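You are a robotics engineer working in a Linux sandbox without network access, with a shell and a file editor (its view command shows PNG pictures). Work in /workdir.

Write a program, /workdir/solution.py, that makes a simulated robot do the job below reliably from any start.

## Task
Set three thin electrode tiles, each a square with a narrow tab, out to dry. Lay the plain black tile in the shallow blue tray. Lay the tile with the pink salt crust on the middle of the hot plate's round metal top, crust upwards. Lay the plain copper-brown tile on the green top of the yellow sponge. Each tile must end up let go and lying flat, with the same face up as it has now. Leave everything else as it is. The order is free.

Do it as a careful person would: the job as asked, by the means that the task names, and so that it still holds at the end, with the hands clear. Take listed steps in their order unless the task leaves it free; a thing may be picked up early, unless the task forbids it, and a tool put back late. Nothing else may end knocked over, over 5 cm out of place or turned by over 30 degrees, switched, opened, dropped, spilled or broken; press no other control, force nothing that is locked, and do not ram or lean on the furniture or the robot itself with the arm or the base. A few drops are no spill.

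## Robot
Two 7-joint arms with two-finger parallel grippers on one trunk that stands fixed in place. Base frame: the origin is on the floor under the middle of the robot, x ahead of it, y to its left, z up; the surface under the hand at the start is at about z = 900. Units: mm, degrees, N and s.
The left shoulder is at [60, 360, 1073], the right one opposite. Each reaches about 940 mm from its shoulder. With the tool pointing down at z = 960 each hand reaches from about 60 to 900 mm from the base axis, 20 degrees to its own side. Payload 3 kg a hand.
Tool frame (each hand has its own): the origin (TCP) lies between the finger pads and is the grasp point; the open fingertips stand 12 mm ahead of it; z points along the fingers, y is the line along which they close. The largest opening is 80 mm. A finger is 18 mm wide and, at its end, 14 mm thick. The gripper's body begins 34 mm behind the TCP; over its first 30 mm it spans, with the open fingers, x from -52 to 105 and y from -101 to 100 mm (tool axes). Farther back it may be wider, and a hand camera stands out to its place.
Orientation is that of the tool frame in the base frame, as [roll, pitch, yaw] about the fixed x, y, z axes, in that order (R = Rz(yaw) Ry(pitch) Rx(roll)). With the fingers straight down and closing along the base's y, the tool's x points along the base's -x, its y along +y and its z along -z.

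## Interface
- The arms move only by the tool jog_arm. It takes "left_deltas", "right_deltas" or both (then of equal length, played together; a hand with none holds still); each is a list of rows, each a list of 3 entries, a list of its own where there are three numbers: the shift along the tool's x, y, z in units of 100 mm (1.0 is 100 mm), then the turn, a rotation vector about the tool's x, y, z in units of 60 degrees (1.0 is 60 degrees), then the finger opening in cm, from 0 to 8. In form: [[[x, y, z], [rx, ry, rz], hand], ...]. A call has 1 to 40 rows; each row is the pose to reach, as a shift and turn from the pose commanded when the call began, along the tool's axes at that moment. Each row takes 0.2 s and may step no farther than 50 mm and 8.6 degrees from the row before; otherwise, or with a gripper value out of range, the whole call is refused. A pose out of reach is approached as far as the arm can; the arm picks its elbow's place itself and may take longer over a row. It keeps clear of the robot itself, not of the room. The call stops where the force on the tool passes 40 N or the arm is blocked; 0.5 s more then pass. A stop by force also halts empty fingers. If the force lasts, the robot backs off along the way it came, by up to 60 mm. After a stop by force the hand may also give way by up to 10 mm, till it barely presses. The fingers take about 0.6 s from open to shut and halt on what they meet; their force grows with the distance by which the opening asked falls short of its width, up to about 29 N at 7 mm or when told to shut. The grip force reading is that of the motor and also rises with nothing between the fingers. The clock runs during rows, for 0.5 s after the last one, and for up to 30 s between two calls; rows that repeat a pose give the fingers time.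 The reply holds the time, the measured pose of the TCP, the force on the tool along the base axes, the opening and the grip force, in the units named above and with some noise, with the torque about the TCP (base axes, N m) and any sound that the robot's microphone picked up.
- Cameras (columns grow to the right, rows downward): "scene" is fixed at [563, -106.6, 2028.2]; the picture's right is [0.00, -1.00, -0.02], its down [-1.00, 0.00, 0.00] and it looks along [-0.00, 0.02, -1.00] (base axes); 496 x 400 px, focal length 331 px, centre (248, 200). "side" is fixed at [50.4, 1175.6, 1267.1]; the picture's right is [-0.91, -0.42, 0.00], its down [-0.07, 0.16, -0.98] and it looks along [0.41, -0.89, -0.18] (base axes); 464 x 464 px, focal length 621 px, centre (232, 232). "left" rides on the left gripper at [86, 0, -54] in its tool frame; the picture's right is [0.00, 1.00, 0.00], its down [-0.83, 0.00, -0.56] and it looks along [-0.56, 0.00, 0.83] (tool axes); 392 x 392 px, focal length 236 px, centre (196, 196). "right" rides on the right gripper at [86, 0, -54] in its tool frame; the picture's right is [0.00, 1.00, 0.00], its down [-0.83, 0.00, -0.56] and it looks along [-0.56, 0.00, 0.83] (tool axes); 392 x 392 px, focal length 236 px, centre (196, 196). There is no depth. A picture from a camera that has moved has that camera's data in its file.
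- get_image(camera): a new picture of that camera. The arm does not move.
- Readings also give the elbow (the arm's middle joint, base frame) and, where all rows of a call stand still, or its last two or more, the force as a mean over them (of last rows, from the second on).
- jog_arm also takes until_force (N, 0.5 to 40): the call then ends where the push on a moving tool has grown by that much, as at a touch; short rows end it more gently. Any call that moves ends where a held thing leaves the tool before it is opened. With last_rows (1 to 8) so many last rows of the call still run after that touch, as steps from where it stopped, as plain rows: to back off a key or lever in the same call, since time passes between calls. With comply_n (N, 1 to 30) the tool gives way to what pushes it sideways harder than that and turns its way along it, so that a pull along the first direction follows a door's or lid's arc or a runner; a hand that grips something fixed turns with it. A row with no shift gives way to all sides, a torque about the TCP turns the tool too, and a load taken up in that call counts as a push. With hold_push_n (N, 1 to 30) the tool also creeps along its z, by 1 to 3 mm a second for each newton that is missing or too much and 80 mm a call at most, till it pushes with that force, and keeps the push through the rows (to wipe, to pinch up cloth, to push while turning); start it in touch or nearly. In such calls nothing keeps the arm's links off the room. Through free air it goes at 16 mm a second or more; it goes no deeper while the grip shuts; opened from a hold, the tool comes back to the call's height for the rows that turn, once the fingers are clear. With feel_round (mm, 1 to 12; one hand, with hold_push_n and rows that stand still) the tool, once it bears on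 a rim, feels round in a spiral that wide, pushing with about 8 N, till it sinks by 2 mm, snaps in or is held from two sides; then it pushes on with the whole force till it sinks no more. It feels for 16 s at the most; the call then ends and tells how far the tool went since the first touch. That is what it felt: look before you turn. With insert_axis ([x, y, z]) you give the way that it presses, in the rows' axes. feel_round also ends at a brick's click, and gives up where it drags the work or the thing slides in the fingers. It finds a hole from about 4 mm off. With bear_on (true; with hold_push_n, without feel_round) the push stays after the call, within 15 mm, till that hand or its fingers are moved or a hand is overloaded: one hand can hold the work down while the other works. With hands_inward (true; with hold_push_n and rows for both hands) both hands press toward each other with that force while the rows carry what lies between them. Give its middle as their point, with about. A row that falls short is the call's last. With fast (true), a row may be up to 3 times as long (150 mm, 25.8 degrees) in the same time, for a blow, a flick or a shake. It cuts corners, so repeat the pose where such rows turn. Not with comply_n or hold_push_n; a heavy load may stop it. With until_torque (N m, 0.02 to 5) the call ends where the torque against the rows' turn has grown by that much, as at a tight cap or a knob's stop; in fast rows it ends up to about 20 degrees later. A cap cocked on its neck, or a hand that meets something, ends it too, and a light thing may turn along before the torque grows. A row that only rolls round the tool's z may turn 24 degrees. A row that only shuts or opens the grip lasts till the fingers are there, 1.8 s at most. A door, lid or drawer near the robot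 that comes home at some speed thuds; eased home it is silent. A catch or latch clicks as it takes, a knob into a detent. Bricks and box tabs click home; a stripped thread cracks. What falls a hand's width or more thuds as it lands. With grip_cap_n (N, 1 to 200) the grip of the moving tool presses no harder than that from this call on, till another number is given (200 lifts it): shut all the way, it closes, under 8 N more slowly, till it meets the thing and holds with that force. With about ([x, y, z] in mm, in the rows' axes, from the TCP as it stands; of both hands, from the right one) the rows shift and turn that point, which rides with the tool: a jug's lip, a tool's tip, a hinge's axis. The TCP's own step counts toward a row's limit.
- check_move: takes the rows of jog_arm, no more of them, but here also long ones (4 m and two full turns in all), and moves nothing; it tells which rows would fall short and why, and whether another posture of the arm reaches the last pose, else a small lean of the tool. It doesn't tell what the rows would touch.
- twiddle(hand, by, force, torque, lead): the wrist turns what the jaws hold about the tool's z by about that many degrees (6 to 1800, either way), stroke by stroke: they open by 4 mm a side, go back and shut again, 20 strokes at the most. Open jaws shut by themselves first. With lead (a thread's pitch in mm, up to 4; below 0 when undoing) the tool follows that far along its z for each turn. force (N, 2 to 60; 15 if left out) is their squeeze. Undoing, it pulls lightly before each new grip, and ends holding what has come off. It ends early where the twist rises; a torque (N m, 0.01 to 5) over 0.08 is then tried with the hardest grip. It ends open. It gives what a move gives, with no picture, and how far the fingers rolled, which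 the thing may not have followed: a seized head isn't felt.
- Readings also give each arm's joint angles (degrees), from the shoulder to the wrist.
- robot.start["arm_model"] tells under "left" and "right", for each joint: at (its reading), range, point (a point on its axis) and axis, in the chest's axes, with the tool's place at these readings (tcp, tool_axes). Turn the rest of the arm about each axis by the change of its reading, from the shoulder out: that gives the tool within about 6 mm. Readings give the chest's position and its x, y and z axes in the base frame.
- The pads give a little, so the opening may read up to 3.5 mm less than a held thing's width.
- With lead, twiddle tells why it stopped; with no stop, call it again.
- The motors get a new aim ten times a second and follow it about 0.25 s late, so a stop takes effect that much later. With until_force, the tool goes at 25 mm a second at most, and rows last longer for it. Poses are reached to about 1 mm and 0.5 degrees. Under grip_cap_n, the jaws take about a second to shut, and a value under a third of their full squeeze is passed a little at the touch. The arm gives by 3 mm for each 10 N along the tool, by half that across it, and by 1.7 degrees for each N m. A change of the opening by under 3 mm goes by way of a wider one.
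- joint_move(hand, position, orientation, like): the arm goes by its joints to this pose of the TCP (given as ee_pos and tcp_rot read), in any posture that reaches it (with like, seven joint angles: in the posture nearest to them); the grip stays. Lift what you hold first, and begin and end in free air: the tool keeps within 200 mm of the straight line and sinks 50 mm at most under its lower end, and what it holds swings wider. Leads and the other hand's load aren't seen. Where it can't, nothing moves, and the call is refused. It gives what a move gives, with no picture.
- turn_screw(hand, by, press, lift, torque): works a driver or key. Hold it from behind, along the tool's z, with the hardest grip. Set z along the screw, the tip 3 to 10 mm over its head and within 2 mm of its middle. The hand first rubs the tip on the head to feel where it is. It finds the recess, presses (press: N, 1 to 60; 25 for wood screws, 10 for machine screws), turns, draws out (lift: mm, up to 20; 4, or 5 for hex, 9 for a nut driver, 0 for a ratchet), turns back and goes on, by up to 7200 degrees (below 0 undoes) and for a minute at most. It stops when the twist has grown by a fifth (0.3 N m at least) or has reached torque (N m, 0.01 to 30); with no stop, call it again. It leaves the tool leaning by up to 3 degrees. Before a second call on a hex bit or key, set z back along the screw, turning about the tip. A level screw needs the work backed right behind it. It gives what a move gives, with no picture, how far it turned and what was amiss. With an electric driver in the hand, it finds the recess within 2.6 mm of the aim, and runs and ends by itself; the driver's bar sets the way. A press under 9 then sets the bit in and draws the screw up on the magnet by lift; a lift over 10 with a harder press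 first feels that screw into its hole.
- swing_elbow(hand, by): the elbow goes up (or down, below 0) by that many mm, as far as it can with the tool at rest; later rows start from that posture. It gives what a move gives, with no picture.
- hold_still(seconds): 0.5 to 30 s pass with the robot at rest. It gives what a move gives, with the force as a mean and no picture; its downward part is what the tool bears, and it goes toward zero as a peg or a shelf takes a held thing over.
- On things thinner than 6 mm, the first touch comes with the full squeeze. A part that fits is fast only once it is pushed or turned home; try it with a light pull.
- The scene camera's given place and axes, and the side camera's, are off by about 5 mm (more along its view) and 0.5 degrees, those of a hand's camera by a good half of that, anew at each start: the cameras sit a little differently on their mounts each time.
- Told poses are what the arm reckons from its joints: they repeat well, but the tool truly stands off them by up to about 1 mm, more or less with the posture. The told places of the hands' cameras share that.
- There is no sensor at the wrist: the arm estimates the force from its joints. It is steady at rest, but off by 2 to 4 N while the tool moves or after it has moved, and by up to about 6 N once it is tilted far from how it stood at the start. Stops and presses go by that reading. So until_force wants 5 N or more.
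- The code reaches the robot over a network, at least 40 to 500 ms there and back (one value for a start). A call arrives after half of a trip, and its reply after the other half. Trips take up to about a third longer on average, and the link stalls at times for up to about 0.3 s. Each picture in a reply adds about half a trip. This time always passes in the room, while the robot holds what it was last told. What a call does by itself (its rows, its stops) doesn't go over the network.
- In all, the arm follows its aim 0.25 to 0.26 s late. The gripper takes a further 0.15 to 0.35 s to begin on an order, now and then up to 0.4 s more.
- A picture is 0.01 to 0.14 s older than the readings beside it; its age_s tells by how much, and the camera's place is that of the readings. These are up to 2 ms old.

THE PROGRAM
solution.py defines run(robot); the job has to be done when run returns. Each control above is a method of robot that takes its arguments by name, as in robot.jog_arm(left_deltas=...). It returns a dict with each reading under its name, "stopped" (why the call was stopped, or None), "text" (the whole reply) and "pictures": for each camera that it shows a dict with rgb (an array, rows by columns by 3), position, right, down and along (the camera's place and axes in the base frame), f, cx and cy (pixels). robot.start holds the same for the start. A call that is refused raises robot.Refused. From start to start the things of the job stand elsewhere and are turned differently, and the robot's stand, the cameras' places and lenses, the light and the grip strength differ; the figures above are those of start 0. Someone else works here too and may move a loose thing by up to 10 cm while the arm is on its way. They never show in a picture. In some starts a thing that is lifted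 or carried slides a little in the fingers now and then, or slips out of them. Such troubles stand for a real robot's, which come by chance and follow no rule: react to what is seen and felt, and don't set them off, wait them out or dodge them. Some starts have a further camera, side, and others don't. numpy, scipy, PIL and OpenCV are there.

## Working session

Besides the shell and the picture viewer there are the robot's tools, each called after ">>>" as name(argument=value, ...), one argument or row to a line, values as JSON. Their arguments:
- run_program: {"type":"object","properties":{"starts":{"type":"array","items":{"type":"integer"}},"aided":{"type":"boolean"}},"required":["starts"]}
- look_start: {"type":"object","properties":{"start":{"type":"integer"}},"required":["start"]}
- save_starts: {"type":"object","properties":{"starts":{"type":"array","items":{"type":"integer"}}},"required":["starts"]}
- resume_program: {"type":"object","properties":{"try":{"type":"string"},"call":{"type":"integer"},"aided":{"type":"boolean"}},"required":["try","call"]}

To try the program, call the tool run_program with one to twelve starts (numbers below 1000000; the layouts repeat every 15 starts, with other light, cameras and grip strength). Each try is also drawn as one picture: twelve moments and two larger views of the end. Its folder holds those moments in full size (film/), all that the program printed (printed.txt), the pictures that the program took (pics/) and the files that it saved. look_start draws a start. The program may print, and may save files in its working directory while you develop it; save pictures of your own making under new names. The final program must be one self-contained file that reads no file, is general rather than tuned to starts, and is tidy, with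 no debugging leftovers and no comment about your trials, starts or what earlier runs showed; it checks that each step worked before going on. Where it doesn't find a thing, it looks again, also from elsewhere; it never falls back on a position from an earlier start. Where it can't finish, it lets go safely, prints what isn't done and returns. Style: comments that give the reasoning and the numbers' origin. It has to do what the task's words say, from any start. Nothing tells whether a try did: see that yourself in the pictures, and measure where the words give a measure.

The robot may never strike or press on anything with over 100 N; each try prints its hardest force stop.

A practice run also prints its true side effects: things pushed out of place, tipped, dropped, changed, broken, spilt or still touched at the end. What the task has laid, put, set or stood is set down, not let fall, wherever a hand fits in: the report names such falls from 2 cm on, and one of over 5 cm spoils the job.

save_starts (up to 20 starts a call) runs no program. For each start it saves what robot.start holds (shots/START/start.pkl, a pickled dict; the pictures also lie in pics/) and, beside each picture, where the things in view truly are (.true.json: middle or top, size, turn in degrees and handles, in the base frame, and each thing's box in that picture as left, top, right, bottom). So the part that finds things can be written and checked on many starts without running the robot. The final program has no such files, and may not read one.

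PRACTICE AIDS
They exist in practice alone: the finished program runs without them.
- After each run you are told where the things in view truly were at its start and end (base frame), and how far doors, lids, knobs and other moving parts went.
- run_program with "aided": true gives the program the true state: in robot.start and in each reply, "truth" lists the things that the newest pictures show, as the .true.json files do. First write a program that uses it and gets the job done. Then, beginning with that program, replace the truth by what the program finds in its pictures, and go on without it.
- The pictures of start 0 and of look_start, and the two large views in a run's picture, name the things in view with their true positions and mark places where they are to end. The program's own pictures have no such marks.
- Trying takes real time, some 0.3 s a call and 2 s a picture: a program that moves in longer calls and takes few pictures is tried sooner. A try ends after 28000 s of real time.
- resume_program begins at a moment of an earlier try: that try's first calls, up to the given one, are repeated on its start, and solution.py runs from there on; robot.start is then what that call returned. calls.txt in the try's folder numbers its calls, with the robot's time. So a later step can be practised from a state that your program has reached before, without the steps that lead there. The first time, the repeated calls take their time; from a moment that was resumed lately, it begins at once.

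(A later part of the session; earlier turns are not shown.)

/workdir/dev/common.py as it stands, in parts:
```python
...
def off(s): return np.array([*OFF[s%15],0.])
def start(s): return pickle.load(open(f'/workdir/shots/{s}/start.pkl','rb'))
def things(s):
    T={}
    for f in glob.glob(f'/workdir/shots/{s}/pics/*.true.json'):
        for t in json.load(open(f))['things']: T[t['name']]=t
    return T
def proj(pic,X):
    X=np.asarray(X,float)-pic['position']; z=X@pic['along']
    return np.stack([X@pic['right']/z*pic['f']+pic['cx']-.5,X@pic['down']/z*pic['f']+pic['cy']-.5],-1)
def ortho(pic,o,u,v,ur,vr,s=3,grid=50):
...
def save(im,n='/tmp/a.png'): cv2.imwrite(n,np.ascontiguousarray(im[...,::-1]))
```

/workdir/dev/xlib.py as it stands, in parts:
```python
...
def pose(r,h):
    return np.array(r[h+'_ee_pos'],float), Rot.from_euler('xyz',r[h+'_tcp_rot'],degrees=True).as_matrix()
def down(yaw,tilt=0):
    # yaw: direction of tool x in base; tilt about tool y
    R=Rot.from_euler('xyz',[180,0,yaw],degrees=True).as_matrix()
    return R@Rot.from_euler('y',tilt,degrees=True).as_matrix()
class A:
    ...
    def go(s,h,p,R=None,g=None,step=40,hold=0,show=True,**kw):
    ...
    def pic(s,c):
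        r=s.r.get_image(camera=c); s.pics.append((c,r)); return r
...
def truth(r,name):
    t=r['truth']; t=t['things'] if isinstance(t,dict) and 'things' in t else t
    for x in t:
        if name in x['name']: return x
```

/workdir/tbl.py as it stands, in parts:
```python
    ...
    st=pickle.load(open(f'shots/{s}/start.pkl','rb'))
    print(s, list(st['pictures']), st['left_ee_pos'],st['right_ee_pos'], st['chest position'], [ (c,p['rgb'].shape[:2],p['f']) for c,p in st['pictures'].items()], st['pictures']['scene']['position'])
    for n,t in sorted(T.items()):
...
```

>>> run_program(
  starts=[6,1,14],
  aided=true,
)

```text
start 6: the program ran to its end; ended at 25 s after 33 calls; force stops 0; side effects: none; picture: runs/004_start6/film.png
truly, at the start (base frame, mm): graphite electrode middle [907.0, -99.0, 901.0], turned 29.0 degrees; parts tray middle [271.0, -14.0, 911.0], turned -5.0 degrees; salt-crusted titanium electrode middle [527.0, -13.0, 900.0], turned -98.0 degrees; hot plate top [580.0, 300.0, 980.0], turned -90.0 degrees; copper electrode middle [277.0, -228.0, 900.0], turned -161.0 degrees; sponge middle [347.0, -387.0, 916.0]; red screw cap middle [500.0, -350.0, 971.0], turned -90.0 degrees; white screw cap middle [490.0, -408.0, 971.0], turned -90.0 degrees; meter probe middle [585.0, -424.0, 985.0], turned -90.0 degrees; yellow screw cap middle [505.0, -275.0, 971.0], turned -90.0 degrees; red buffer jar middle [500.0, -350.0, 937.0], turned -90.0 degrees; sample jar middle [490.0, -408.0, 937.0], turned -90.0 degrees; yellow buffer jar middle [505.0, -275.0, 937.0], turned -90.0 degrees; meter power key middle [545.0, -475.0, 934.0], slid to -0.0 (shut 0.0, open 2.0); hot plate middle [573.0, 300.0, 940.0], turned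 -90.0 degrees; heat knob middle [476.0, 260.0, 932.0], turned to 0.0 degrees (shut 0.0, open 270.0)
truly, at the end (base frame, mm): graphite electrode middle [907.0, -99.0, 901.0], turned 29.0 degrees; parts tray middle [271.0, -14.0, 911.0], turned -5.0 degrees; salt-crusted titanium electrode middle [527.0, -13.0, 900.0], turned -98.0 degrees; hot plate top [580.0, 300.0, 980.0], turned -90.0 degrees; copper electrode middle [277.0, -228.0, 900.0], turned -161.0 degrees; sponge middle [347.0, -387.0, 916.0]; blue bottle cap middle [760.0, 0.0, 1040.0], turned -175.0 degrees; electrolyte stock bottle middle [760.0, 0.0, 972.0], turned -175.0 degrees; measuring cylinder middle [800.0, 110.0, 1025.0], turned -90.0 degrees; red rubber gasket middle [630.0, -15.0, 901.0], turned -90.0 degrees; small beaker middle [810.0, -130.0, 938.0], turned -90.0 degrees; bath time knob middle [466.0, 475.0, 926.0], turned to 0.0 degrees (shut 0.0, open 270.0); thumb nut middle [575.0, -100.0, 933.0], turned -90.0 degrees; bench scale middle [585.0, 125.0, 909.0], turned -90.0 degrees; ultrasonic bath middle [552.0, 530.0, 965.0], turned -90.0 degrees; conical flask middle [830.0, 220.0, 972.0], turned -90.0 degrees
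truly, parts that move: meter power key slides from 0 (shut) to 2 (open) mm: -0 at the start, -0 to -0 on the way, -0 at the end; heat knob turns from 0 (shut) to 270 (open) degrees: 0 at the start, 0 to 0 on the way, 0 at the end; calibration key slides from 0 (shut) to 2 (open) mm: -0 at the start, -0 to -0 on the way, -0 at the end; bath time knob turns from 0 (shut) to 270 (open) degrees: 0 at the start, 0 to 0 on the way, 0 at the end; bench scale tare button slides from 0 (shut) to 2 (open) mm: -0 at the start, -0 to -0 on the way, -0 at the end; dial turns from 0 (shut) to 355 (open) degrees: 0 at the start, 0 to 0 on the way, 0 at the end

start 1: the program ran to its end; ended at 29 s after 33 calls; force stops 0; side effects: none; picture: runs/004_start1/film.png
truly, at the start (base frame, mm): graphite electrode middle [861.0, -142.0, 901.0], turned 164.0 degrees; parts tray middle [280.0, 220.0, 911.0], turned -23.0 degrees; salt-crusted titanium electrode middle [527.0, 87.0, 900.0], turned -98.0 degrees; hot plate top [580.0, 400.0, 980.0], turned -90.0 degrees; copper electrode middle [255.0, -199.0, 900.0], turned 71.0 degrees; sponge middle [345.0, -361.0, 916.0]; red screw cap middle [500.0, -250.0, 971.0], turned -90.0 degrees; yellow screw cap middle [505.0, -175.0, 971.0], turned -90.0 degrees; meter probe middle [585.0, -324.0, 985.0], turned -90.0 degrees; white screw cap middle [490.0, -308.0, 971.0], turned -90.0 degrees; blue bottle cap middle [760.0, 100.0, 1040.0], turned -175.0 degrees; red buffer jar middle [500.0, -250.0, 937.0], turned -90.0 degrees; yellow buffer jar middle [505.0, -175.0, 937.0], turned -90.0 degrees; bench scale middle [585.0, 225.0, 909.0], turned -90.0 degrees; sample jar middle [490.0, -308.0, 937.0], turned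 -90.0 degrees; bench scale tare button middle [511.0, 176.0, 919.0], slid to -0.0 (shut 0.0, open 2.0)
truly, at the end (base frame, mm): graphite electrode middle [861.0, -142.0, 901.0], turned 164.0 degrees; parts tray middle [280.0, 220.0, 911.0], turned -23.0 degrees; salt-crusted titanium electrode middle [527.0, 87.0, 900.0], turned -98.0 degrees; hot plate top [580.0, 400.0, 980.0], turned -90.0 degrees; copper electrode middle [255.0, -199.0, 900.0], turned 71.0 degrees; sponge middle [345.0, -361.0, 916.0]; blue bottle cap middle [760.0, 100.0, 1040.0], turned -175.0 degrees; electrolyte stock bottle middle [760.0, 100.0, 972.0], turned -175.0 degrees; small beaker middle [810.0, -30.0, 938.0], turned -90.0 degrees; thumb nut middle [575.0, 0.0, 933.0], turned -90.0 degrees; large beaker middle [770.0, -140.0, 947.0], turned -90.0 degrees; thumb nut middle [575.0, -80.0, 933.0], turned -90.0 degrees; red rubber gasket middle [630.0, 85.0, 901.0], turned -90.0 degrees; measuring cylinder middle [800.0, 210.0, 1025.0], turned -90.0 degrees; bath time knob middle [466.0, 575.0, 926.0], turned to 0.0 degrees (shut 0.0, open 270.0); cell window frame middle [535.0, -40.0, 924.0], turned -90.0 degrees
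truly, parts that move: bench scale tare button slides from 0 (shut) to 2 (open) mm: -0 at the start, -0 to -0 on the way, -0 at the end; meter power key slides from 0 (shut) to 2 (open) mm: -0 at the start, -0 to -0 on the way, -0 at the end; dial turns from 0 (shut) to 355 (open) degrees: 0 at the start, 0 to 0 on the way, 0 at the end; bath time knob turns from 0 (shut) to 270 (open) degrees: 0 at the start, 0 to 0 on the way, 0 at the end; bath start key slides from 0 (shut) to 2 (open) mm: -0 at the start, -0 to -0 on the way, -0 at the end; current knob turns from 0 (shut) to 270 (open) degrees: 0 at the start, 0 to 0 on the way, 0 at the end; heat knob turns from 0 (shut) to 270 (open) degrees: 0 at the start, 0 to 0 on the way, 0 at the end; calibration key slides from 0 (shut) to 2 (open) mm: -0 at the start, -0 to -0 on the way, -0 at the end

start 14: the program ran to its end; ended at 28 s after 33 calls; force stops 0; side effects: none; picture: runs/004_start14/film.png
truly, at the start (base frame, mm): graphite electrode middle [880.0, 182.0, 901.0], turned -58.0 degrees; parts tray middle [393.0, 215.0, 911.0], turned -127.0 degrees; salt-crusted titanium electrode middle [527.0, 187.0, 900.0], turned -98.0 degrees; hot plate top [580.0, 500.0, 980.0], turned -90.0 degrees; copper electrode middle [388.0, -48.0, 900.0], turned 82.0 degrees; sponge middle [315.0, -313.0, 916.0]; meter probe middle [585.0, -224.0, 985.0], turned -90.0 degrees; yellow screw cap middle [505.0, -75.0, 971.0], turned -90.0 degrees; red screw cap middle [500.0, -150.0, 971.0], turned -90.0 degrees; dial middle [700.0, -145.0, 948.0], turned to 0.0 degrees (shut 0.0, open 355.0); thumb nut middle [575.0, 20.0, 933.0], turned -90.0 degrees; yellow buffer jar middle [505.0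, -75.0, 937.0], turned -90.0 degrees; white screw cap middle [490.0, -208.0, 971.0], turned -90.0 degrees; kitchen timer middle [700.0, -145.0, 917.0], turned -90.0 degrees; red buffer jar middle [500.0, -150.0, 937.0], turned -90.0 degrees; large beaker middle [770.0, -40.0, 947.0], turned -90.0 degrees
truly, at the end (base frame, mm): graphite electrode middle [880.0, 182.0, 901.0], turned -58.0 degrees; parts tray middle [393.0, 215.0, 911.0], turned -127.0 degrees; salt-crusted titanium electrode middle [527.0, 187.0, 900.0], turned -98.0 degrees; hot plate top [580.0, 500.0, 980.0], turned -90.0 degrees; copper electrode middle [388.0, -48.0, 900.0], turned 82.0 degrees; sponge middle [315.0, -313.0, 916.0]; measuring cylinder middle [800.0, 310.0, 1025.0], turned -90.0 degrees; blue bottle cap middle [760.0, 200.0, 1040.0], turned -175.0 degrees; green test lead middle [436.0, -667.0, 1095.0]; electrolyte stock bottle middle [760.0, 200.0, 972.0], turned -175.0 degrees; green banana plug middle [527.0, -502.0, 1025.0], turned -90.0 degrees; conical flask middle [830.0, 420.0, 972.0], turned -90.0 degrees; counter zero key middle [500.0, -542.0, 983.0], slid to -0.0 (shut 0.0, open 2.0); yellow banana plug middle [545.0, -540.0, 1025.0], turned -90.0 degrees; bench scale middle [585.0, 325.0, 909.0], turned -90.0 degrees; current knob middle [491.0, -530.0, 936.0], turned to 0.0 degrees (shut 0.0, open 270.0)
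truly, parts that move: dial turns from 0 (shut) to 355 (open) degrees: 0 at the start, 0 to 0 on the way, 0 at the end; current knob turns from 0 (shut) to 270 (open) degrees: 0 at the start, 0 to 0 on the way, 0 at the end; bench scale tare button slides from 0 (shut) to 2 (open) mm: -0 at the start, -0 to -0 on the way, -0 at the end; output key slides from 0 (shut) to 2 (open) mm: -0 at the start, -0 to -0 on the way, -0 at the end; supply power switch turns from -12 (shut) to 12 (open) degrees: -12 at the start, -12 to -12 on the way, -12 at the end; heat knob turns from 0 (shut) to 270 (open) degrees: 0 at the start, 0 to 0 on the way, 0 at the end; pump direction switch turns from -25 (shut) to 25 (open) degrees: 0 at the start, 0 to 0 on the way, 0 at the end; bath time knob turns from 0 (shut) to 270 (open) degrees: 0 at the start, 0 to 0 on the way, 0 at the end
```

```bash
cd /workdir/dev; cat > v1.py <<'E'
from common import *
N={}
rows=[]
for s in (6,1,14):
    P=pickle.load(open(f'/workdir/runs/004_start{s}/pics.pkl','rb'))
    for c,r in P:
        for t in r['truth']:
            if 'size' in t and 'centre' in t and 'electrode' not in t['name']: N[t['name']]=((np.array(t['centre'])-off(s)).tolist(),t['size'])
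    rows.append(np.hstack([cv2.resize(P[i][1]['pictures'][P[i][0]]['rgb'],None,fx=1.3,fy=1.3,interpolation=cv2.INTER_CUBIC) for i in (3,11,13,15)]))
for k,v in N.items(): print(k,*v)
save(np.vstack(rows))
E
python3 v1.py
```

```text
parts tray [543.0, 115.0, 911.0] [110.0, 75.0, 22.0]
white screw cap [640.0, -308.0, 971.0] [52.0, 52.0, 14.0]
sample jar [640.0, -308.0, 937.0] [44.0, 44.0, 75.0]
red screw cap [650.0, -250.0, 971.0] [52.0, 52.0, 14.0]
ultrasonic bath [702.0, 630.0, 965.0] [196.0, 153.0, 130.0]
meter probe [735.0, -324.0, 985.0] [16.0, 16.0, 150.0]
stirring rod [622.0, 480.0, 903.0] [250.0, 7.0, 7.0]
red buffer jar [650.0, -250.0, 937.0] [44.0, 44.0, 75.0]
yellow screw cap [655.0, -175.0, 971.0] [52.0, 52.0, 14.0]
thumb nut [725.0, 0.0, 933.0] [18.0, 18.0, 14.0]
yellow buffer jar [655.0, -175.0, 937.0] [44.0, 44.0, 75.0]
tube fitting [685.0, 10.0, 912.0] [14.0, 9.0, 9.0]
cell window frame [685.0, -40.0, 924.0] [100.0, 100.0, 3.0]
spare cell block [685.0, -40.0, 919.0] [100.0, 100.0, 38.0]
blue bottle cap [910.0, 100.0, 1040.0] [54.0, 51.0, 26.0]
red rubber gasket [780.0, 85.0, 901.0] [68.0, 68.0, 2.0]
electrolyte stock bottle [910.0, 100.0, 972.0] [70.0, 68.0, 145.0]
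bench scale [735.0, 225.0, 909.0] [150.0, 190.0, 18.0]
measuring cylinder [950.0, 210.0, 1025.0] [66.0, 57.0, 250.0]
conical flask [980.0, 320.0, 972.0] [84.0, 84.0, 145.0]
small beaker [960.0, -30.0, 938.0] [58.0, 57.0, 76.0]
large beaker [920.0, -140.0, 947.0] [75.0, 71.0, 95.0]
kitchen timer [850.0, -245.0, 917.0] [62.0, 62.0, 34.0]
green banana plug [677.0, -602.0, 1025.0] [10.0, 10.0, 49.0]
acidity meter [735.0, -380.0, 940.0] [150.0, 140.0, 81.0]
current supply plug [932.0, -460.0, 975.0] [36.0, 40.0, 43.0]
yellow banana plug [695.0, -640.0, 1025.0] [10.0, 10.0, 49.0]
hot plate [723.0, 400.0, 940.0] [150.0, 175.0, 80.0]
```

View /tmp/a.png

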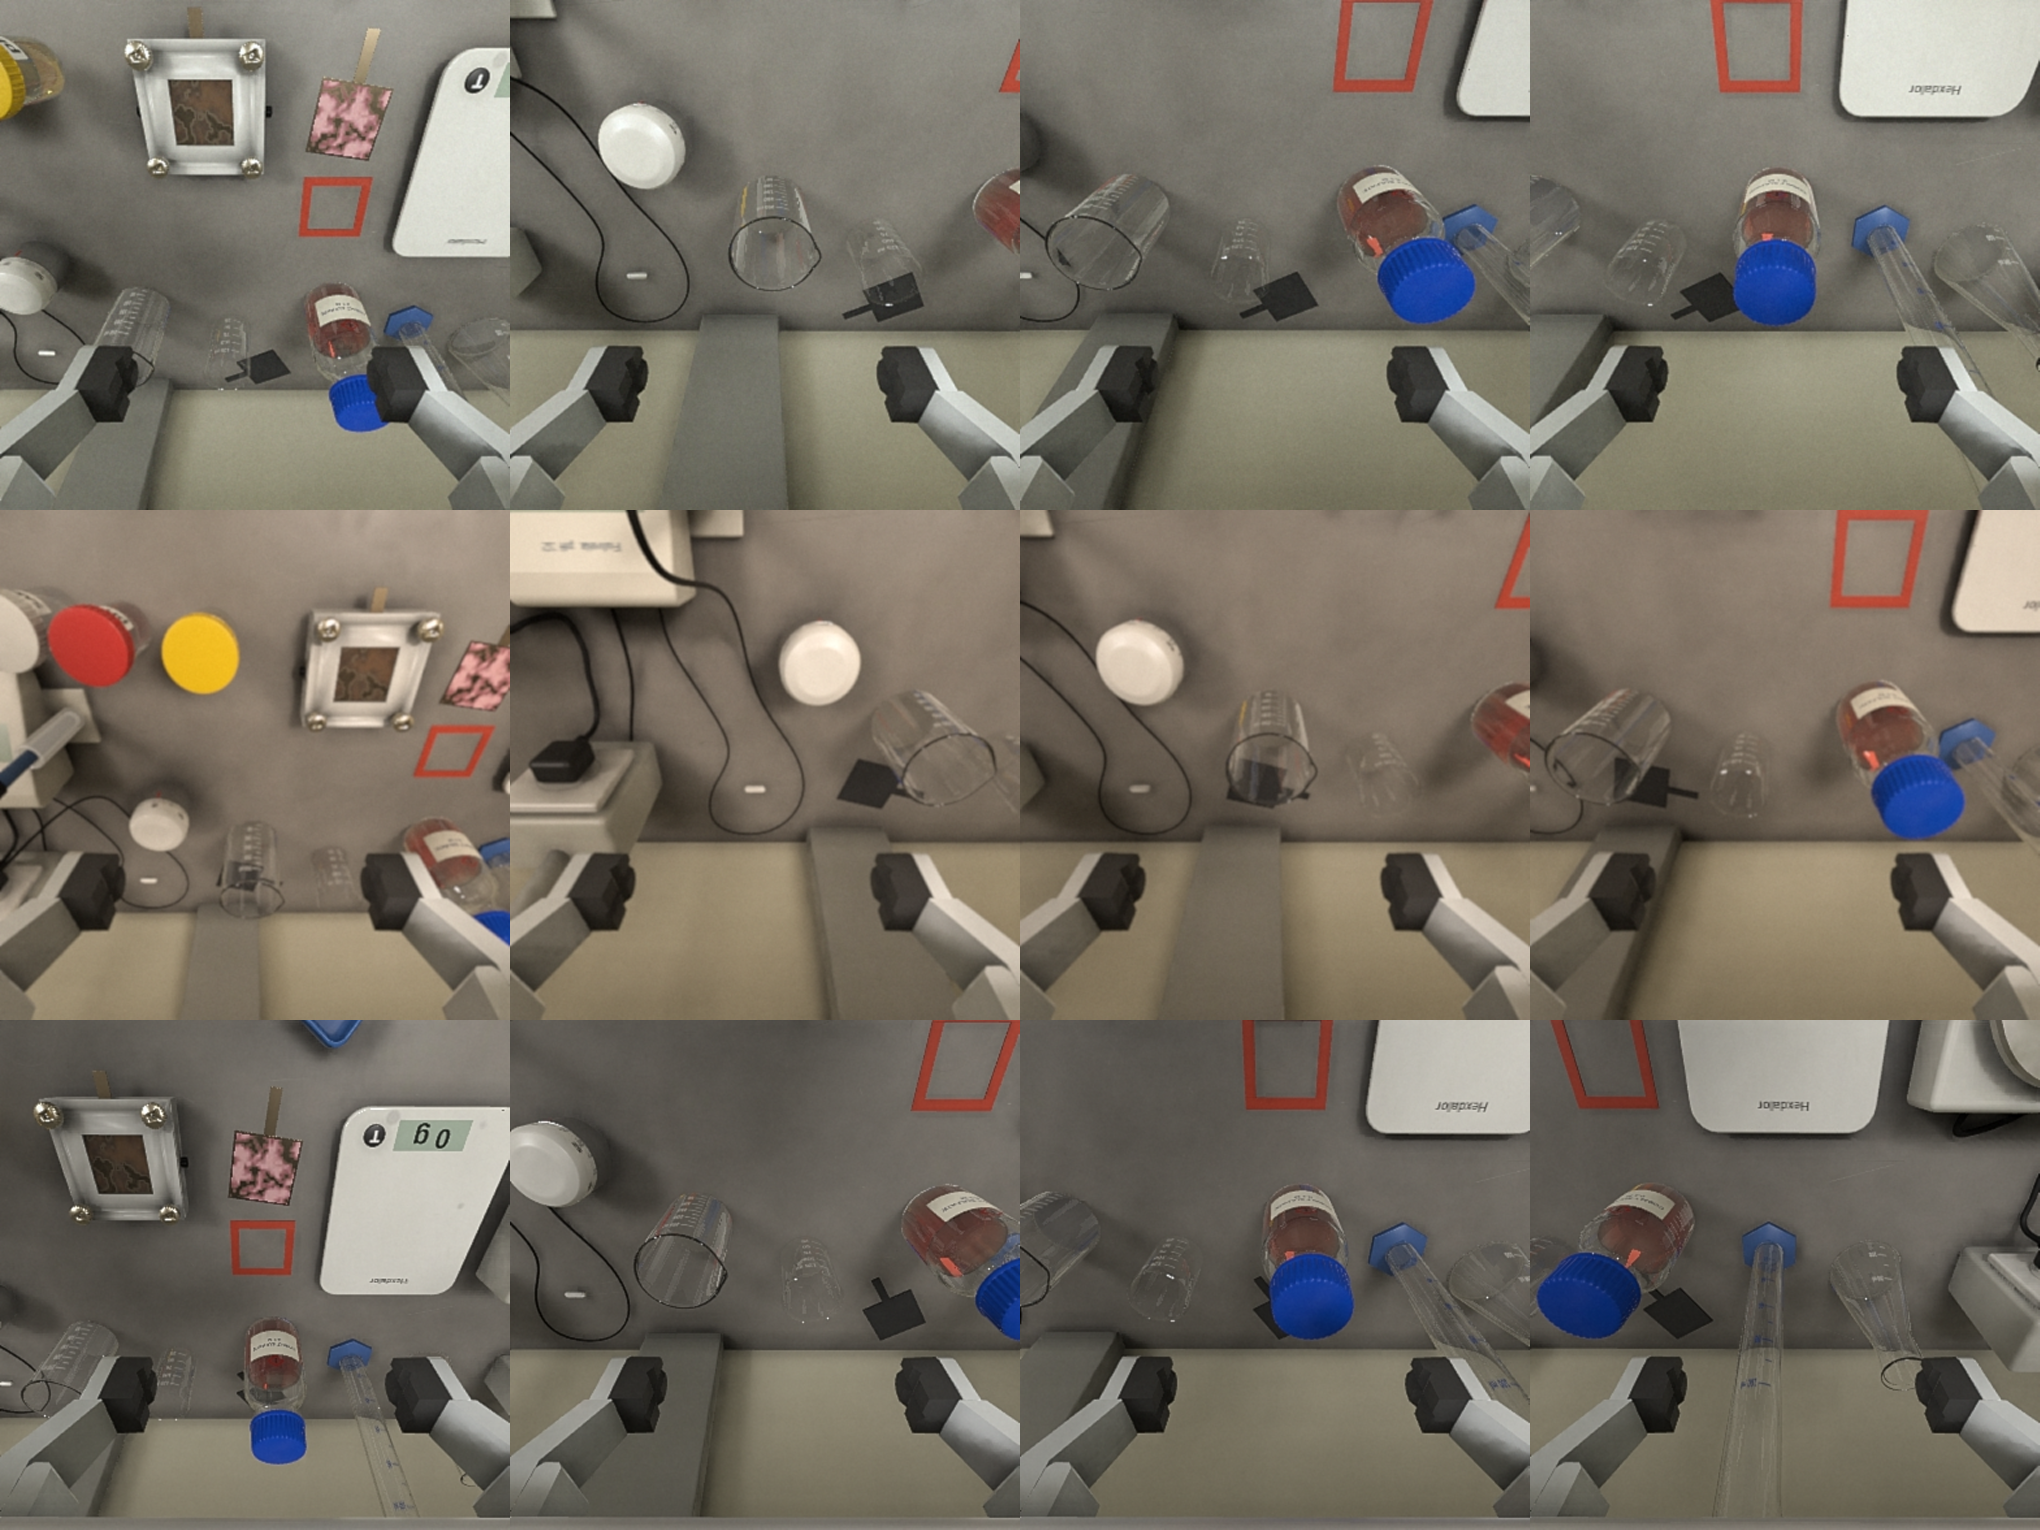

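```bash
cd /workdir/dev; cat > kin.py <<'E'
import numpy as np
from scipy.spatial.transform import Rotation as Rot
def unit(v): return v/np.linalg.norm(v,axis=-1,keepdims=True)
def line(a,b,r,n): return [(*p,q) for p,q in zip(np.linspace(a,b,n),np.linspace(*np.broadcast_to(r,2),n))]
def hand_balls(gap):
    B=[]
    for z,r in((-55,19),(-78,22),(-100,24)):
        B+=line((0,-104+r,z),(0,104-r,z),r,11)
    B+=[(92,y,-68,19) for y in(-4,4)]+line((35,0,-95),(70,0,-78),9,3)
    B+=[(-40,y,z,13) for y in(-7,7) for z in(-57,-77)]
    B+=line((0,0,-130),(0,0,-160),44,2)+[(0,y,-135,28) for y in(-64,64)]
    for s in(-1,1):
        B+=[(0,s*(gap/2+7),3,9),(0,s*(gap/2+9),-12,10),(0,s*(gap/2+16),-27,12)]
    return np.array(B,float)
class Kin:
    def __init__(s,start,h):
        m=start['arm_model'][h]; C=np.array(start['chest axes'],float).T; o=np.array(start['chest position'])
        s.q0=np.array(m['at']); s.lim=np.array(m['range']); s.P=np.array(m['point'])@C.T+o; s.A=unit(np.array(m['axis'])@C.T)
        s.p=C@m['tcp']+o; s.R=Rot.from_matrix(C@np.array(m['tool_axes']).T).as_matrix()
        K=np.zeros((7,3,3))
        for i,a in enumerate(s.A): K[i]=np.cross(np.eye(3),a)
        s.K=K; s.K2=K@K
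        W=s.P[5]; fore=unit(W-s.P[3]); fore=s.A[4]*np.sign(s.A[4]@fore); side=s.A[5]*np.sign(-s.A[5][1]*s.P[0][1]); z=s.R[:,2]; up=np.cross(fore,side)
        b5=line(W+side*40,W+side*80,(50,46),2)+line(W-fore*200+side*15,W-fore*330,(56,58),3)+[(*(W-fore*160+side*55),46)]
        for u in(-14,14): b5+=line(W+side*98-fore*45+up*u,W+side*82-fore*135+up*u,27,4)
        b6=[(*W,48),(*(W+s.P[6])/2,48)]+line(s.P[6]-z*107-z*42,s.P[6]-z*107+z*20,46,2)
        b6[1]=(*((W+s.P[6]-z*107)/2),48)
        b4=line(s.P[3]-side*55,s.P[3]+side*55,62,2)
        s.balls=[(3,np.array(b4)),(4,np.array(b5)),(5,np.array(b6))]
    def frames(s,q):
        q=np.radians(np.asarray(q)-s.q0); R=np.broadcast_to(np.eye(3),q.shape[:-1]+(3,3)); t=np.zeros(q.shape[:-1]+(3,)); out=[]
        for i in range(7):
            a=q[...,i,None,None]; Ri=np.eye(3)+np.sin(a)*s.K[i]+(1-np.cos(a))*s.K2[i]
            t=t+(R@(s.P[i]-Ri@s.P[i])[...,None])[...,0]; R=R@Ri; out.append((R,t))
        return out
    def fk(s,q):
        R,t=s.frames(q)[-1]; return R@s.p+t,R@s.R
    def ik(s,p,R,q,n=30):
        q=np.array(np.broadcast_to(q,p.shape[:-1]+(7,)),float)
        for _ in range(n):
            F=s.frames(q); pc=F[-1][0]@s.p+F[-1][1]; Rc=F[-1][0]@s.R
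            e=np.concatenate([(p-pc)/300,Rot.from_matrix(R@np.swapaxes(Rc,-1,-2)).as_rotvec()],-1)
            J=[]
            for i,(Ri,t) in enumerate(F):
                a=Ri@s.A[i]; J.append(np.concatenate([np.cross(a,pc-Ri@s.P[i]-t)/300,a],-1))
            J=np.stack(J,-1); Jt=np.swapaxes(J,-1,-2)
            dq=(Jt@np.linalg.solve(J@Jt+.002*np.eye(6),e[...,None]))[...,0]
            dq*=np.minimum(1,.4/(np.abs(dq).max(-1,keepdims=True)+1e-9))
            q=np.clip(q+np.degrees(dq),s.lim[:,0]+2,s.lim[:,1]-2)
        return q,np.linalg.norm(e,axis=-1)*300
    def arm_balls(s,q):
        F=s.frames(q)
        return np.concatenate([b[:,:3]@np.swapaxes(F[i][0],-1,-2)+F[i][1][...,None,:] for i,b in s.balls],-2),np.concatenate([b[:,3] for i,b in s.balls])
E
cat > v2.py <<'E'
from common import *; from kin import *
ims=[]
for s,c in [(0,'side'),(1,'side'),(0,'scene'),(3,'side'),(5,'side'),(4,'scene')]:
    st=start(s); pic=st['pictures'][c]; k=1.5; im=cv2.resize(pic['rgb'],None,fx=k,fy=k,interpolation=cv2.INTER_CUBIC)
    for h in('left','right'):
        K=Kin(st,h); X,r=K.arm_balls(K.q0); H=hand_balls(80); X=np.vstack([X,H[:,:3]@K.R.T+K.p]); r=np.r_[r,H[:,3]]
        m=np.zeros(im.shape[:2],'u1')
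        for x,rr in zip(X,r):
            u=(proj(pic,x)+.5)*k; cv2.circle(m,tuple(int(v) for v in u),int(rr*pic['f']*k/((x-pic['position'])@pic['along'])),1,-1)
        cv2.drawContours(im,cv2.findContours(m,cv2.RETR_LIST,cv2.CHAIN_APPROX_NONE)[0],-1,(255,0,0),1)
    ims.append(im[:420,:690] if c=='side' else im[100:520,:690])
save(np.vstack([np.hstack(ims[:3]),np.hstack(ims[3:])]))
E
python3 v2.py
```

```text
(no output)
```

View /tmp/a.png

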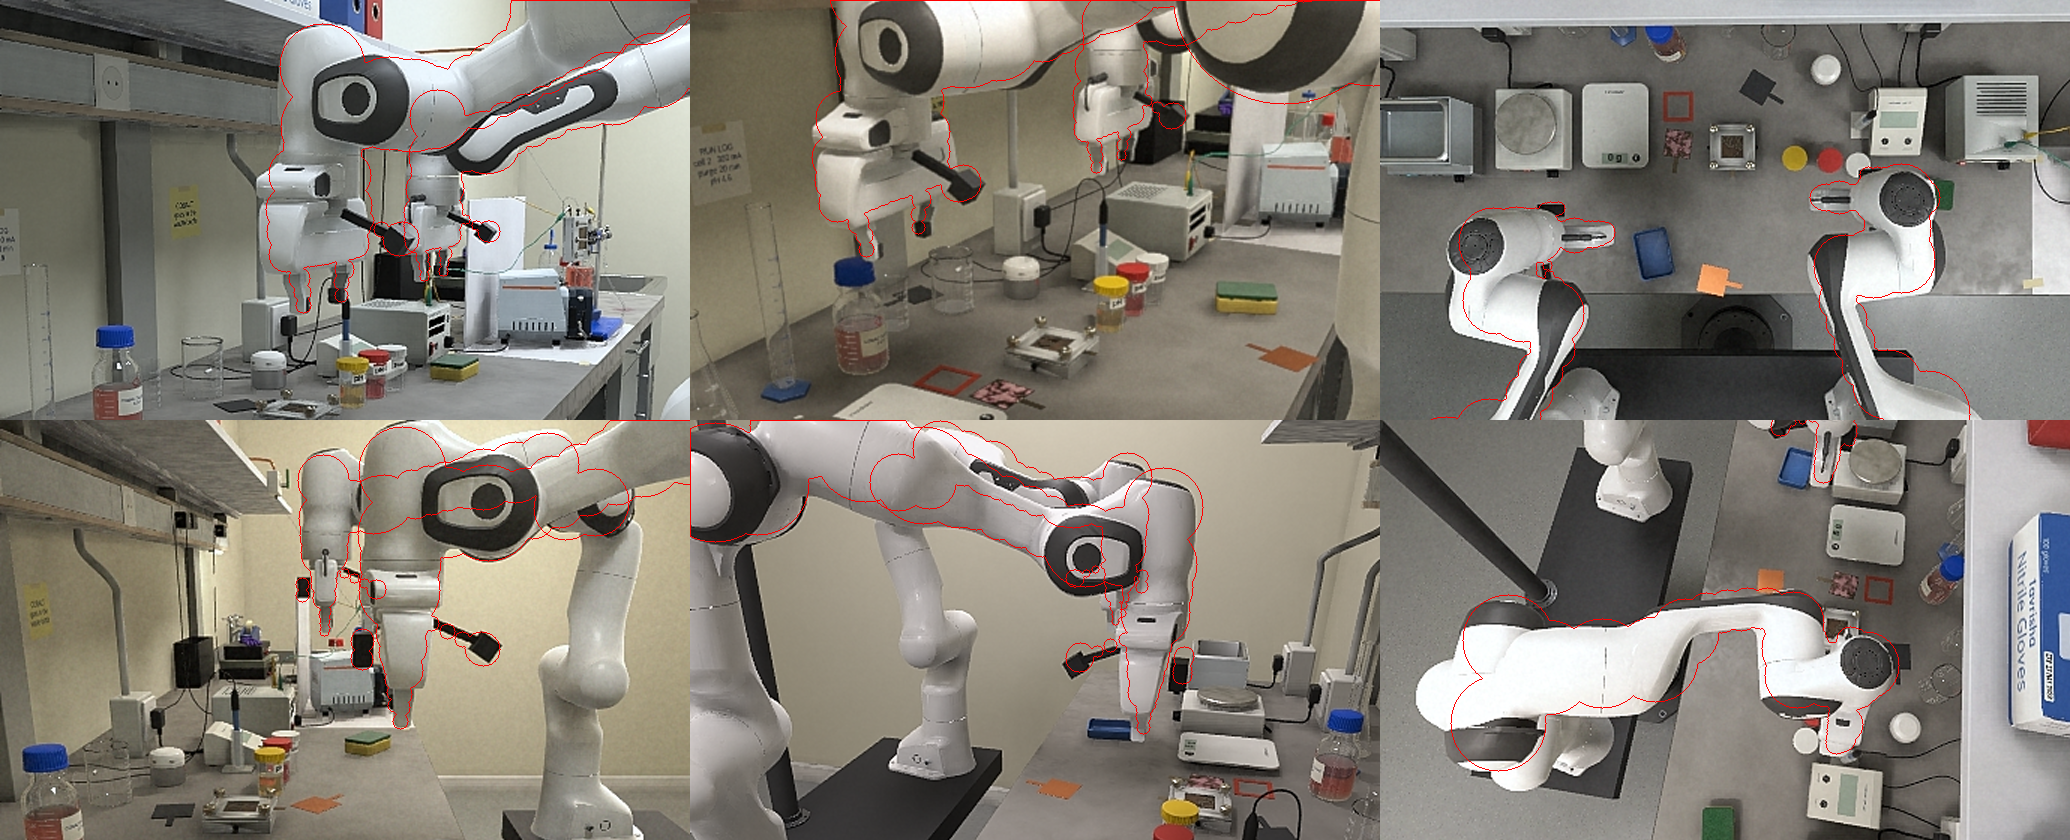

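```bash
cd /workdir/dev; cat > v3.py <<'E'
from common import *
P=pickle.load(open(f'/workdir/runs/004_start1/pics.pkl','rb'))
a=ortho(P[13][1]['pictures']['right'],off(1)+[0,0,900],[0,1,0],[1,0,0],(-450,150),(850,1150),1.5)
b=ortho(P[11][1]['pictures']['right'],off(1)+[0,0,900],[0,1,0],[1,0,0],(-650,-50),(850,1150),1.5)
save(np.hstack([a,b]))
E
python3 v3.py
cat > world.py <<'E'
import numpy as np
from common import off
CYL={'lbeaker':(920,-140,37,95),'sbeaker':(960,-30,29,76),'bottle':(910,100,35,115),'bottlecap':(910,100,27,153),'cyl':(950,210,17,250),'cylbase':(950,210,33,10),'flask':(980,320,42,60),'flaskn':(980,320,22,145),
 'timer':(850,-245,31,62),'j1':(655,-175,26,78),'j2':(650,-250,26,78),'j3':(640,-308,26,78),'probe':(735,-324,10,165),'plate':(730,400,60,80)}
BOX={'cell':(635,735,-90,10,40),'scale':(640,830,150,300,20),'hot':(635,810,325,475,66),'meter':(665,805,-455,-335,81),'supply':(640,850,-720,-520,105),'bath':(625,780,532,728,130),
 'wall':(1100,1300,-900,900,800),'pillar':(1070,1100,-200,-100,800),'sockR':(950,1050,-510,-420,130),'sockL':(950,1050,420,520,130),'table':(350,1100,-1500,1500,-3)}
def sdf(X,s,skip=(),names=False):
    X=X-off(s)-[0,0,900]; D=[];N=[]
    for n,(x,y,r,h) in CYL.items():
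        if any(n.startswith(k) for k in skip): continue
        a=np.hypot(X[...,0]-x,X[...,1]-y)-r; b=X[...,2]-h
        D.append(np.hypot(np.maximum(a,0),np.maximum(b,0))+np.minimum(np.maximum(a,b),0)); N.append(n)
    for n,(x0,x1,y0,y1,h) in BOX.items():
        if n in skip: continue
        a=np.maximum(x0-X[...,0],X[...,0]-x1); b=np.maximum(y0-X[...,1],X[...,1]-y1); c=X[...,2]-h
        D.append(np.sqrt(np.maximum(a,0)**2+np.maximum(b,0)**2+np.maximum(c,0)**2)+np.minimum(np.maximum(np.maximum(a,b),c),0)); N.append(n)
    D=np.stack(D,-1)
    return (D,N) if names else D.min(-1)
E
cat > feas.py <<'E'
import sys
from common import *; from kin import *; from world import *
from xlib import down
def cands(t):
    y=np.radians(t['yaw']); u=np.array([np.sin(y),-np.cos(y),0]); v=np.array([-u[1],u[0],0]); c=np.array(t['centre'],float); c[2]=900; sq=c-18.5*u
    a0=np.degrees(np.arctan2(u[1],u[0])); C=[]
    for kind,pts,gap,yaws in(('side',[sq+k*u for k in(-20,-10,0,10,20)],76,(0,180)),('tab',[sq+k*u for k in(43,52,60)],26,(0,180)),('end',[sq+k*v for k in(-20,20)],76,(90,270))):
        for i,p in enumerate(pts):
            for ya in yaws:
                for tilt in range(-45,46,5):
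                    R=down(a0+ya,tilt); th=np.radians(tilt)
                    tcp=p-R[:,2]*[1,1,0]*12+np.sign(tilt)*0+[0,0,12*np.cos(th)+9*abs(np.sin(th))]
                    C.append((kind,i,ya,tilt,gap,tcp,R))
    return C
def seed(K,p,R):
    Q=[]
    for q7 in(-170,-80,10,90): 
        q=np.array([0,30,0,80,0,70,q7],float)+np.zeros((len(p),7)); q[:,0]=np.degrees(np.arctan2(p[:,1]-K.P[0][1],p[:,0]-K.P[0][0]))*K.A[0][2]; Q.append(K.ik(p,R,q))
    e=np.stack([x[1] for x in Q]); q=np.stack([x[0] for x in Q]); i=(e+np.abs(q[...,2])*.003+np.abs(q[...,4])*.003).argmin(0)
    return q[i,np.arange(len(p))],e[i,np.arange(len(p))]
def evaluate(s,C,skip=(),top=2):
    st=start(s); out=[]
    p=np.array([c[5] for c in C]); R=np.array([c[6] for c in C]); H=np.array([hand_balls(c[4]) for c in C])
    X=H[...,:3]@np.swapaxes(R,1,2)+p[:,None]; D,N=sdf(X,s,skip,True); D=D-H[...,3:4]; D[:,-6:,-1]=99; dh=D.min(1)
    for h in('left','right'):
        K=Kin(st,h); q,e=seed(K,p,R); X,r=K.arm_balls(q); da=(sdf(X,s,skip,True)[0]-r[:,None]).min(1); d=np.minimum(da,dh)
        for i,c in enumerate(C):
            if e[i]<1 and q[i,3]>30: out.append((round(d[i].min()),N[d[i].argmin()],h,*c[:4],round(q[i,3])))
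    out.sort(key=lambda x:-min(x[0],25)+abs(x[6])*.2); return out
if __name__=='__main__':
  for s in range(15):
    C=cands(things(s)['graphite electrode']); o=evaluate(s,C)
    print(s,[next((x for x in o if x[3]==k),None) for k in('side','tab','end')])
    for skip in {1:[('lbeaker',),('lbeaker','sbeaker')],6:[('sbeaker',),('bottle',),('sbeaker','bottle')],14:[('bottle',),('bottle','sbeaker'),('bottle','cyl'),('bottle','cyl','sbeaker')]}.get(s,[]):
        o=evaluate(s,C,skip); print('    ',skip,[next((x for x in o if x[3]==k),None) for k in('side','tab','end')])
E
python3 feas.py | tr -d "'"
```

```text
0 [(6, lbeaker, right, side, 4, 0, -20, 78), (9, cell, right, tab, 1, 0, 0, 65), (21, cell, right, end, 0, 270, 0, 48)]
1 [(2, lbeaker, right, side, 0, 0, 40, 68), (-36, lbeaker, right, tab, 0, 0, 25, 44), (-21, pillar, right, end, 0, 270, 10, 31)]
     (lbeaker,) [(11, wall, right, side, 0, 0, 40, 68), (-31, pillar, right, tab, 0, 0, 35, 54), (18, sbeaker, right, end, 1, 90, 0, 36)]
     (lbeaker, sbeaker) [(11, wall, right, side, 0, 0, 40, 68), (-31, pillar, right, tab, 0, 0, 35, 54), (30, pillar, right, end, 1, 90, 0, 36)]
2 [(29, cell, left, side, 0, 180, 5, 67), (26, sbeaker, left, tab, 0, 0, 20, 78), (3, cell, left, end, 0, 90, 0, 63)]
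3 [(3, cell, right, side, 2, 0, 5, 36), (9, cell, left, tab, 1, 0, -5, 39), (21, cell, right, end, 1, 90, 0, 51)]
4 [(9, sbeaker, right, side, 2, 0, 0, 59), (5, lbeaker, right, tab, 0, 0, 30, 41), (29, cell, right, end, 0, 270, 5, 59)]
5 [(19, lbeaker, right, side, 0, 0, -10, 49), (9, cell, right, tab, 0, 0, -5, 45), (24, lbeaker, right, end, 0, 270, 15, 70)]
6 [None, None, (-9, sbeaker, right, end, 1, 90, 40, 55)]
     (sbeaker,) [None, None, (4, bottle, right, end, 0, 270, -20, 48)]
     (bottle,) [None, None, (-9, sbeaker, right, end, 1, 90, 40, 55)]
     (sbeaker, bottle) [None, None, (16, pillar, right, end, 0, 90, 35, 70)]
7 [(9, cell, left, side, 4, 0, -30, 50), (12, timer, left, tab, 0, 0, -10, 48), (11, j2, left, end, 0, 270, 10, 53)]
8 [(27, sbeaker, left, side, 3, 180, 20, 76), (27, bottle, left, tab, 0, 0, 5, 47), (4, sbeaker, right, end, 1, 90, -10, 84)]
9 [(2, cell, left, side, 0, 0, 0, 82), (8, lbeaker, left, tab, 0, 0, 5, 77), (26, cell, left, end, 0, 270, 5, 80)]
10 [(29, bottle, left, side, 2, 0, 5, 44), (29, cell, left, tab, 0, 0, 5, 67), (12, cell, left, end, 1, 270, -5, 57)]
11 [(5, cell, left, side, 4, 0, -5, 59), (9, cell, left, tab, 0, 0, -5, 63), (29, cell, left, end, 1, 90, 5, 52)]
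12 [(25, cell, right, side, 0, 0, 0, 74), (18, lbeaker, right, tab, 1, 180, -5, 44), (16, cell, right, end, 0, 90, 0, 64)]
13 [(1, sbeaker, right, side, 4, 0, -25, 68), (10, sbeaker, right, tab, 2, 0, 0, 51), (26, cell, left, end, 0, 90, 20, 80)]
14 [(-2, bottlecap, left, side, 4, 0, -15, 43), (-10, bottle, left, tab, 1, 0, -5, 39), (-17, wall, left, end, 0, 270, -15, 39)]
     (bottle,) [(17, wall, left, side, 4, 180, 30, 65), (14, sbeaker, left, tab, 2, 180, 10, 55), (-17, wall, left, end, 0, 270, -15, 39)]
     (bottle, sbeaker) [(27, wall, left, side, 4, 0, -20, 53), (39, wall, left, tab, 1, 0, -5, 39), (-17, wall, left, end, 0, 270, -15, 39)]
     (bottle, cyl) [(17, wall, left, side, 4, 180, 30, 65), (14, sbeaker, left, tab, 2, 180, 10, 55), (-1, wall, left, end, 0, 90, 45, 69)]
     (bottle, cyl, sbeaker) [(27, wall, left, side, 4, 0, -20, 53), (39, wall, left, tab, 1, 0, -5, 39), (-1, wall, left, end, 0, 90, 45, 69)]
```

View /tmp/a.png

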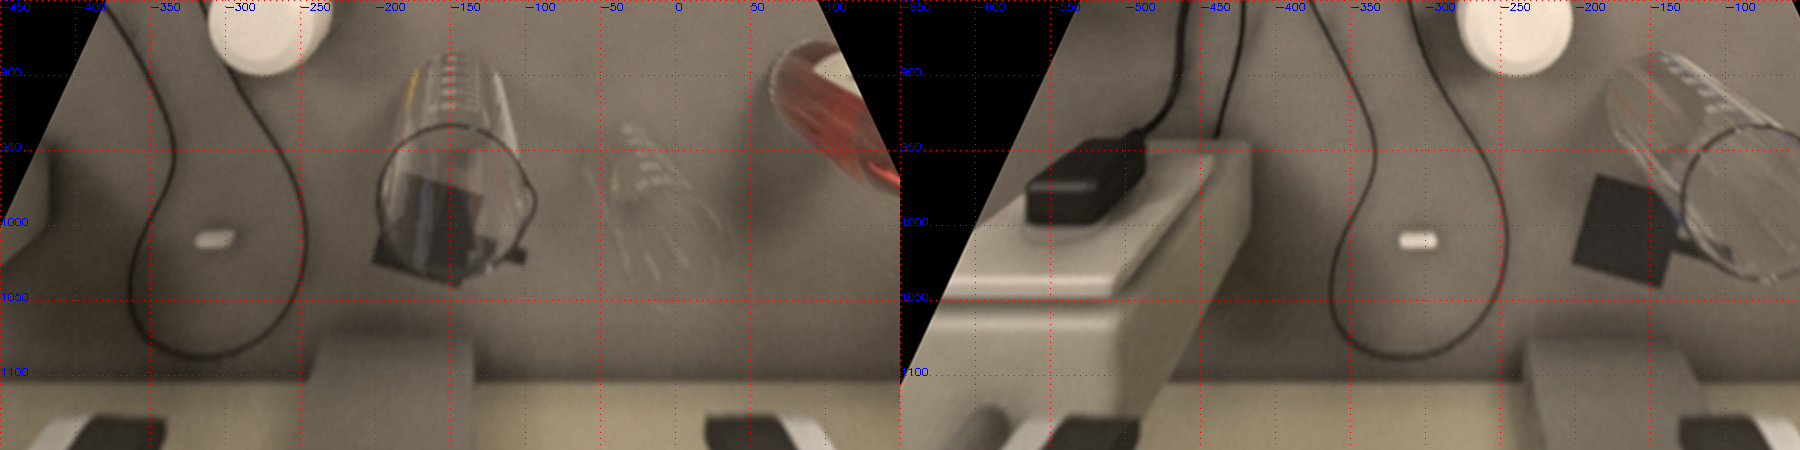

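```bash
cd /workdir/dev; sed -i "s/        if show: print(h,'->'.*/        if show: log(h,'->',np.round(p,1),'got',r[h+'_ee_pos'],r[h+'_tcp_rot'],'F',r[h+'_ft_force'],'gap',r[h+'_finger_gap'],r[h+'_gripper_force'],(r['stopped'] or '')[28:60])/" xlib.py; cat >> xlib.py <<'E'
def log(*a):
    with open('log.txt','a') as f: print(*a,file=f)
def tile(t):
    y=np.radians(t['yaw']); tab=np.array([np.sin(y),-np.cos(y),0]); c=np.array(t['centre'],float); c[2]=900
    return c-18.5*tab, tab
def brief(t): return t and [t[k] for k in('centre','yaw','tilt','foot_top_z')]
E
cat > e4.py <<'E'
def near(R,R0):
    return R
def grab(a,h,name,du,dv,ya,tilt,op,press=1.0,close=True):
    for k in range(2):
        r=a.pic(h); t=truth(r,name) or truth(a.pic('scene'),name)
        sq,u=tile(t); v=np.array([-u[1],u[0],0]); R=down(np.degrees(np.arctan2(u[1],u[0]))+ya,tilt); th=np.radians(tilt)
        g=sq+du*u+dv*v
        low=12*R[:,2]+9*R[:,0]*(-np.sign(R[2,0]) if tilt else 0)
        g=g-low
        a.go(h,g+[0,0,110 if k==0 else 12],R,g=op,show=False,hold=1)
    log('==',name,du,dv,ya,tilt,brief(t),'expect z',g[2].round(1))
    r=a.go(h,g+[0,0,-8],R,step=2,until_force=6)
    p=pose(r,h)[0]; a.cmd[h]=(p,R)
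    if close:
        r=a.go(h,p-[0,0,press],R,hold=1); r=a.go(h,p-[0,0,press],R,g=0,hold=5)
    return p,R
def run(robot):
    a=A(robot); h='right'; n='graphite'
    a.go('left',[330,520,1150],down(180),show=False)
    a.go(h,[680,-110,1130],down(180),show=False)
    p,R=grab(a,h,n,0,-20,270,0,78)
    a.go(h,p+[0,0,130],R,step=10,hold=1); log(' lifted',brief(truth(a.pic(h),n)))
    a.go(h,[480,-120,1050],down(90),step=20); log(' carried',brief(truth(a.pic(h),n)))
    a.go(h,[480,-120,914],step=20,hold=1); a.go(h,[480,-120,914],g=80,hold=4); a.go(h,[480,-120,1050],show=False)
    for du,dv,ya,tilt,op in [(0,20,270,15,78),(0,20,270,-30,78),(0,-20,270,35,78),(50,0,0,0,30),(43,0,0,0,30),(60,0,0,0,30),(45,0,0,5,30),(45,0,0,-15,30),(-20,0,0,40,78)]:
        p,R=grab(a,h,n,du,dv,ya,tilt,op)
        a.go(h,p+[0,0,100],R,step=10,hold=1); log(' lifted',brief(truth(a.pic(h),n)))
        a.go(h,p+[60,0,100],R,step=30,show=False); a.go(h,p+[0,0,100],R,step=30,show=False,hold=8);  log(' shaken',brief(truth(a.pic(h),n)))
        a.go(h,p+[0,0,1],R,step=10,hold=1,show=False); a.go(h,p+[0,0,1],R,g=op,hold=4,show=False); a.go(h,p+[0,0,110],R,show=False); log(' down',brief(truth(a.pic(h),n)))
    for tilt,op,push in [(0,0,1.5),(25,20,1.5)]:
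        p,R=grab(a,h,n,0,0,0,tilt,op,close=False)
        a.go(h,p-[0,0,push],R,hold=1); a.go(h,p-[0,50,push],R,step=5,hold=1); a.go(h,p+[0,-50,100],R,show=False); log(' dragged',brief(truth(a.pic(h),n)))
    a.save()
E
cat xlib.py e4.py > ../solution.py
```

```text
(no output)
```

>>> run_program(
  starts=[0],
  aided=true,
)

```text
start 0: the program ran to its end; ended at 284 s after 178 calls; force stops 1, the hardest at 40 N; side effects: none; picture: runs/005_start0/film.png
truly, at the start (base frame, mm): graphite electrode middle [812.0, -112.0, 901.0], turned -32.0 degrees; parts tray middle [446.0, 138.0, 911.0], turned 12.0 degrees; salt-crusted titanium electrode middle [677.0, 88.0, 900.0], turned -98.0 degrees; hot plate top [730.0, 400.0, 980.0], turned -90.0 degrees; copper electrode middle [381.0, -12.0, 900.0], turned -12.0 degrees; sponge middle [579.0, -477.0, 916.0]; white screw cap middle [640.0, -308.0, 971.0], turned -90.0 degrees; red screw cap middle [650.0, -250.0, 971.0], turned -90.0 degrees; sample jar middle [640.0, -308.0, 937.0], turned -90.0 degrees; yellow screw cap middle [655.0, -175.0, 971.0], turned -90.0 degrees; red buffer jar middle [650.0, -250.0, 937.0], turned -90.0 degrees; meter probe middle [735.0, -324.0, 985.0], turned -90.0 degrees; yellow buffer jar middle [655.0, -175.0, 937.0], turned -90.0 degrees; meter power key middle [695.0, -375.0, 934.0], slid to -0.0 (shut 0.0, open 2.0); calibration key middle [695.0, -425.0, 934.0], slid to -0.0 (shut 0.0, open 2.0); heat knob middle [626.0, 360.0, 932.0], turned to 0.0 degrees (shut 0.0, open 270.0)
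truly, at the end (base frame, mm): graphite electrode middle [464.0, -268.0, 901.0], turned -91.0 degrees; parts tray middle [446.0, 138.0, 911.0], turned 12.0 degrees; salt-crusted titanium electrode middle [677.0, 88.0, 900.0], turned -98.0 degrees; hot plate top [730.0, 400.0, 980.0], turned -90.0 degrees; copper electrode middle [381.0, -12.0, 900.0], turned -12.0 degrees; sponge middle [579.0, -477.0, 916.0]; white screw cap middle [640.0, -308.0, 971.0], turned -90.0 degrees; red screw cap middle [650.0, -250.0, 971.0], turned -90.0 degrees; sample jar middle [640.0, -308.0, 937.0], turned -90.0 degrees; red buffer jar middle [650.0, -250.0, 937.0], turned -90.0 degrees; yellow screw cap middle [655.0, -175.0, 971.0], turned -90.0 degrees; yellow buffer jar middle [655.0, -175.0, 937.0], turned -90.0 degrees; meter probe middle [735.0, -324.0, 985.0], turned -90.0 degrees; thumb nut middle [645.0, -80.0, 933.0], turned -90.0 degrees; acidity meter middle [735.0, -380.0, 940.0], turned -90.0 degrees; stained titanium electrode middle [666.0, -40.0, 922.0], turned -90.0 degrees
truly, parts that move: meter power key slides from 0 (shut) to 2 (open) mm: -0 at the start, -0 to -0 on the way, -0 at the end; calibration key slides from 0 (shut) to 2 (open) mm: -0 at the start, -0 to -0 on the way, -0 at the end; heat knob turns from 0 (shut) to 270 (open) degrees: 0 at the start, 0 to 0 on the way, 0 at the end; dial turns from 0 (shut) to 355 (open) degrees: 0 at the start, 0 to 0 on the way, 0 at the end
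```

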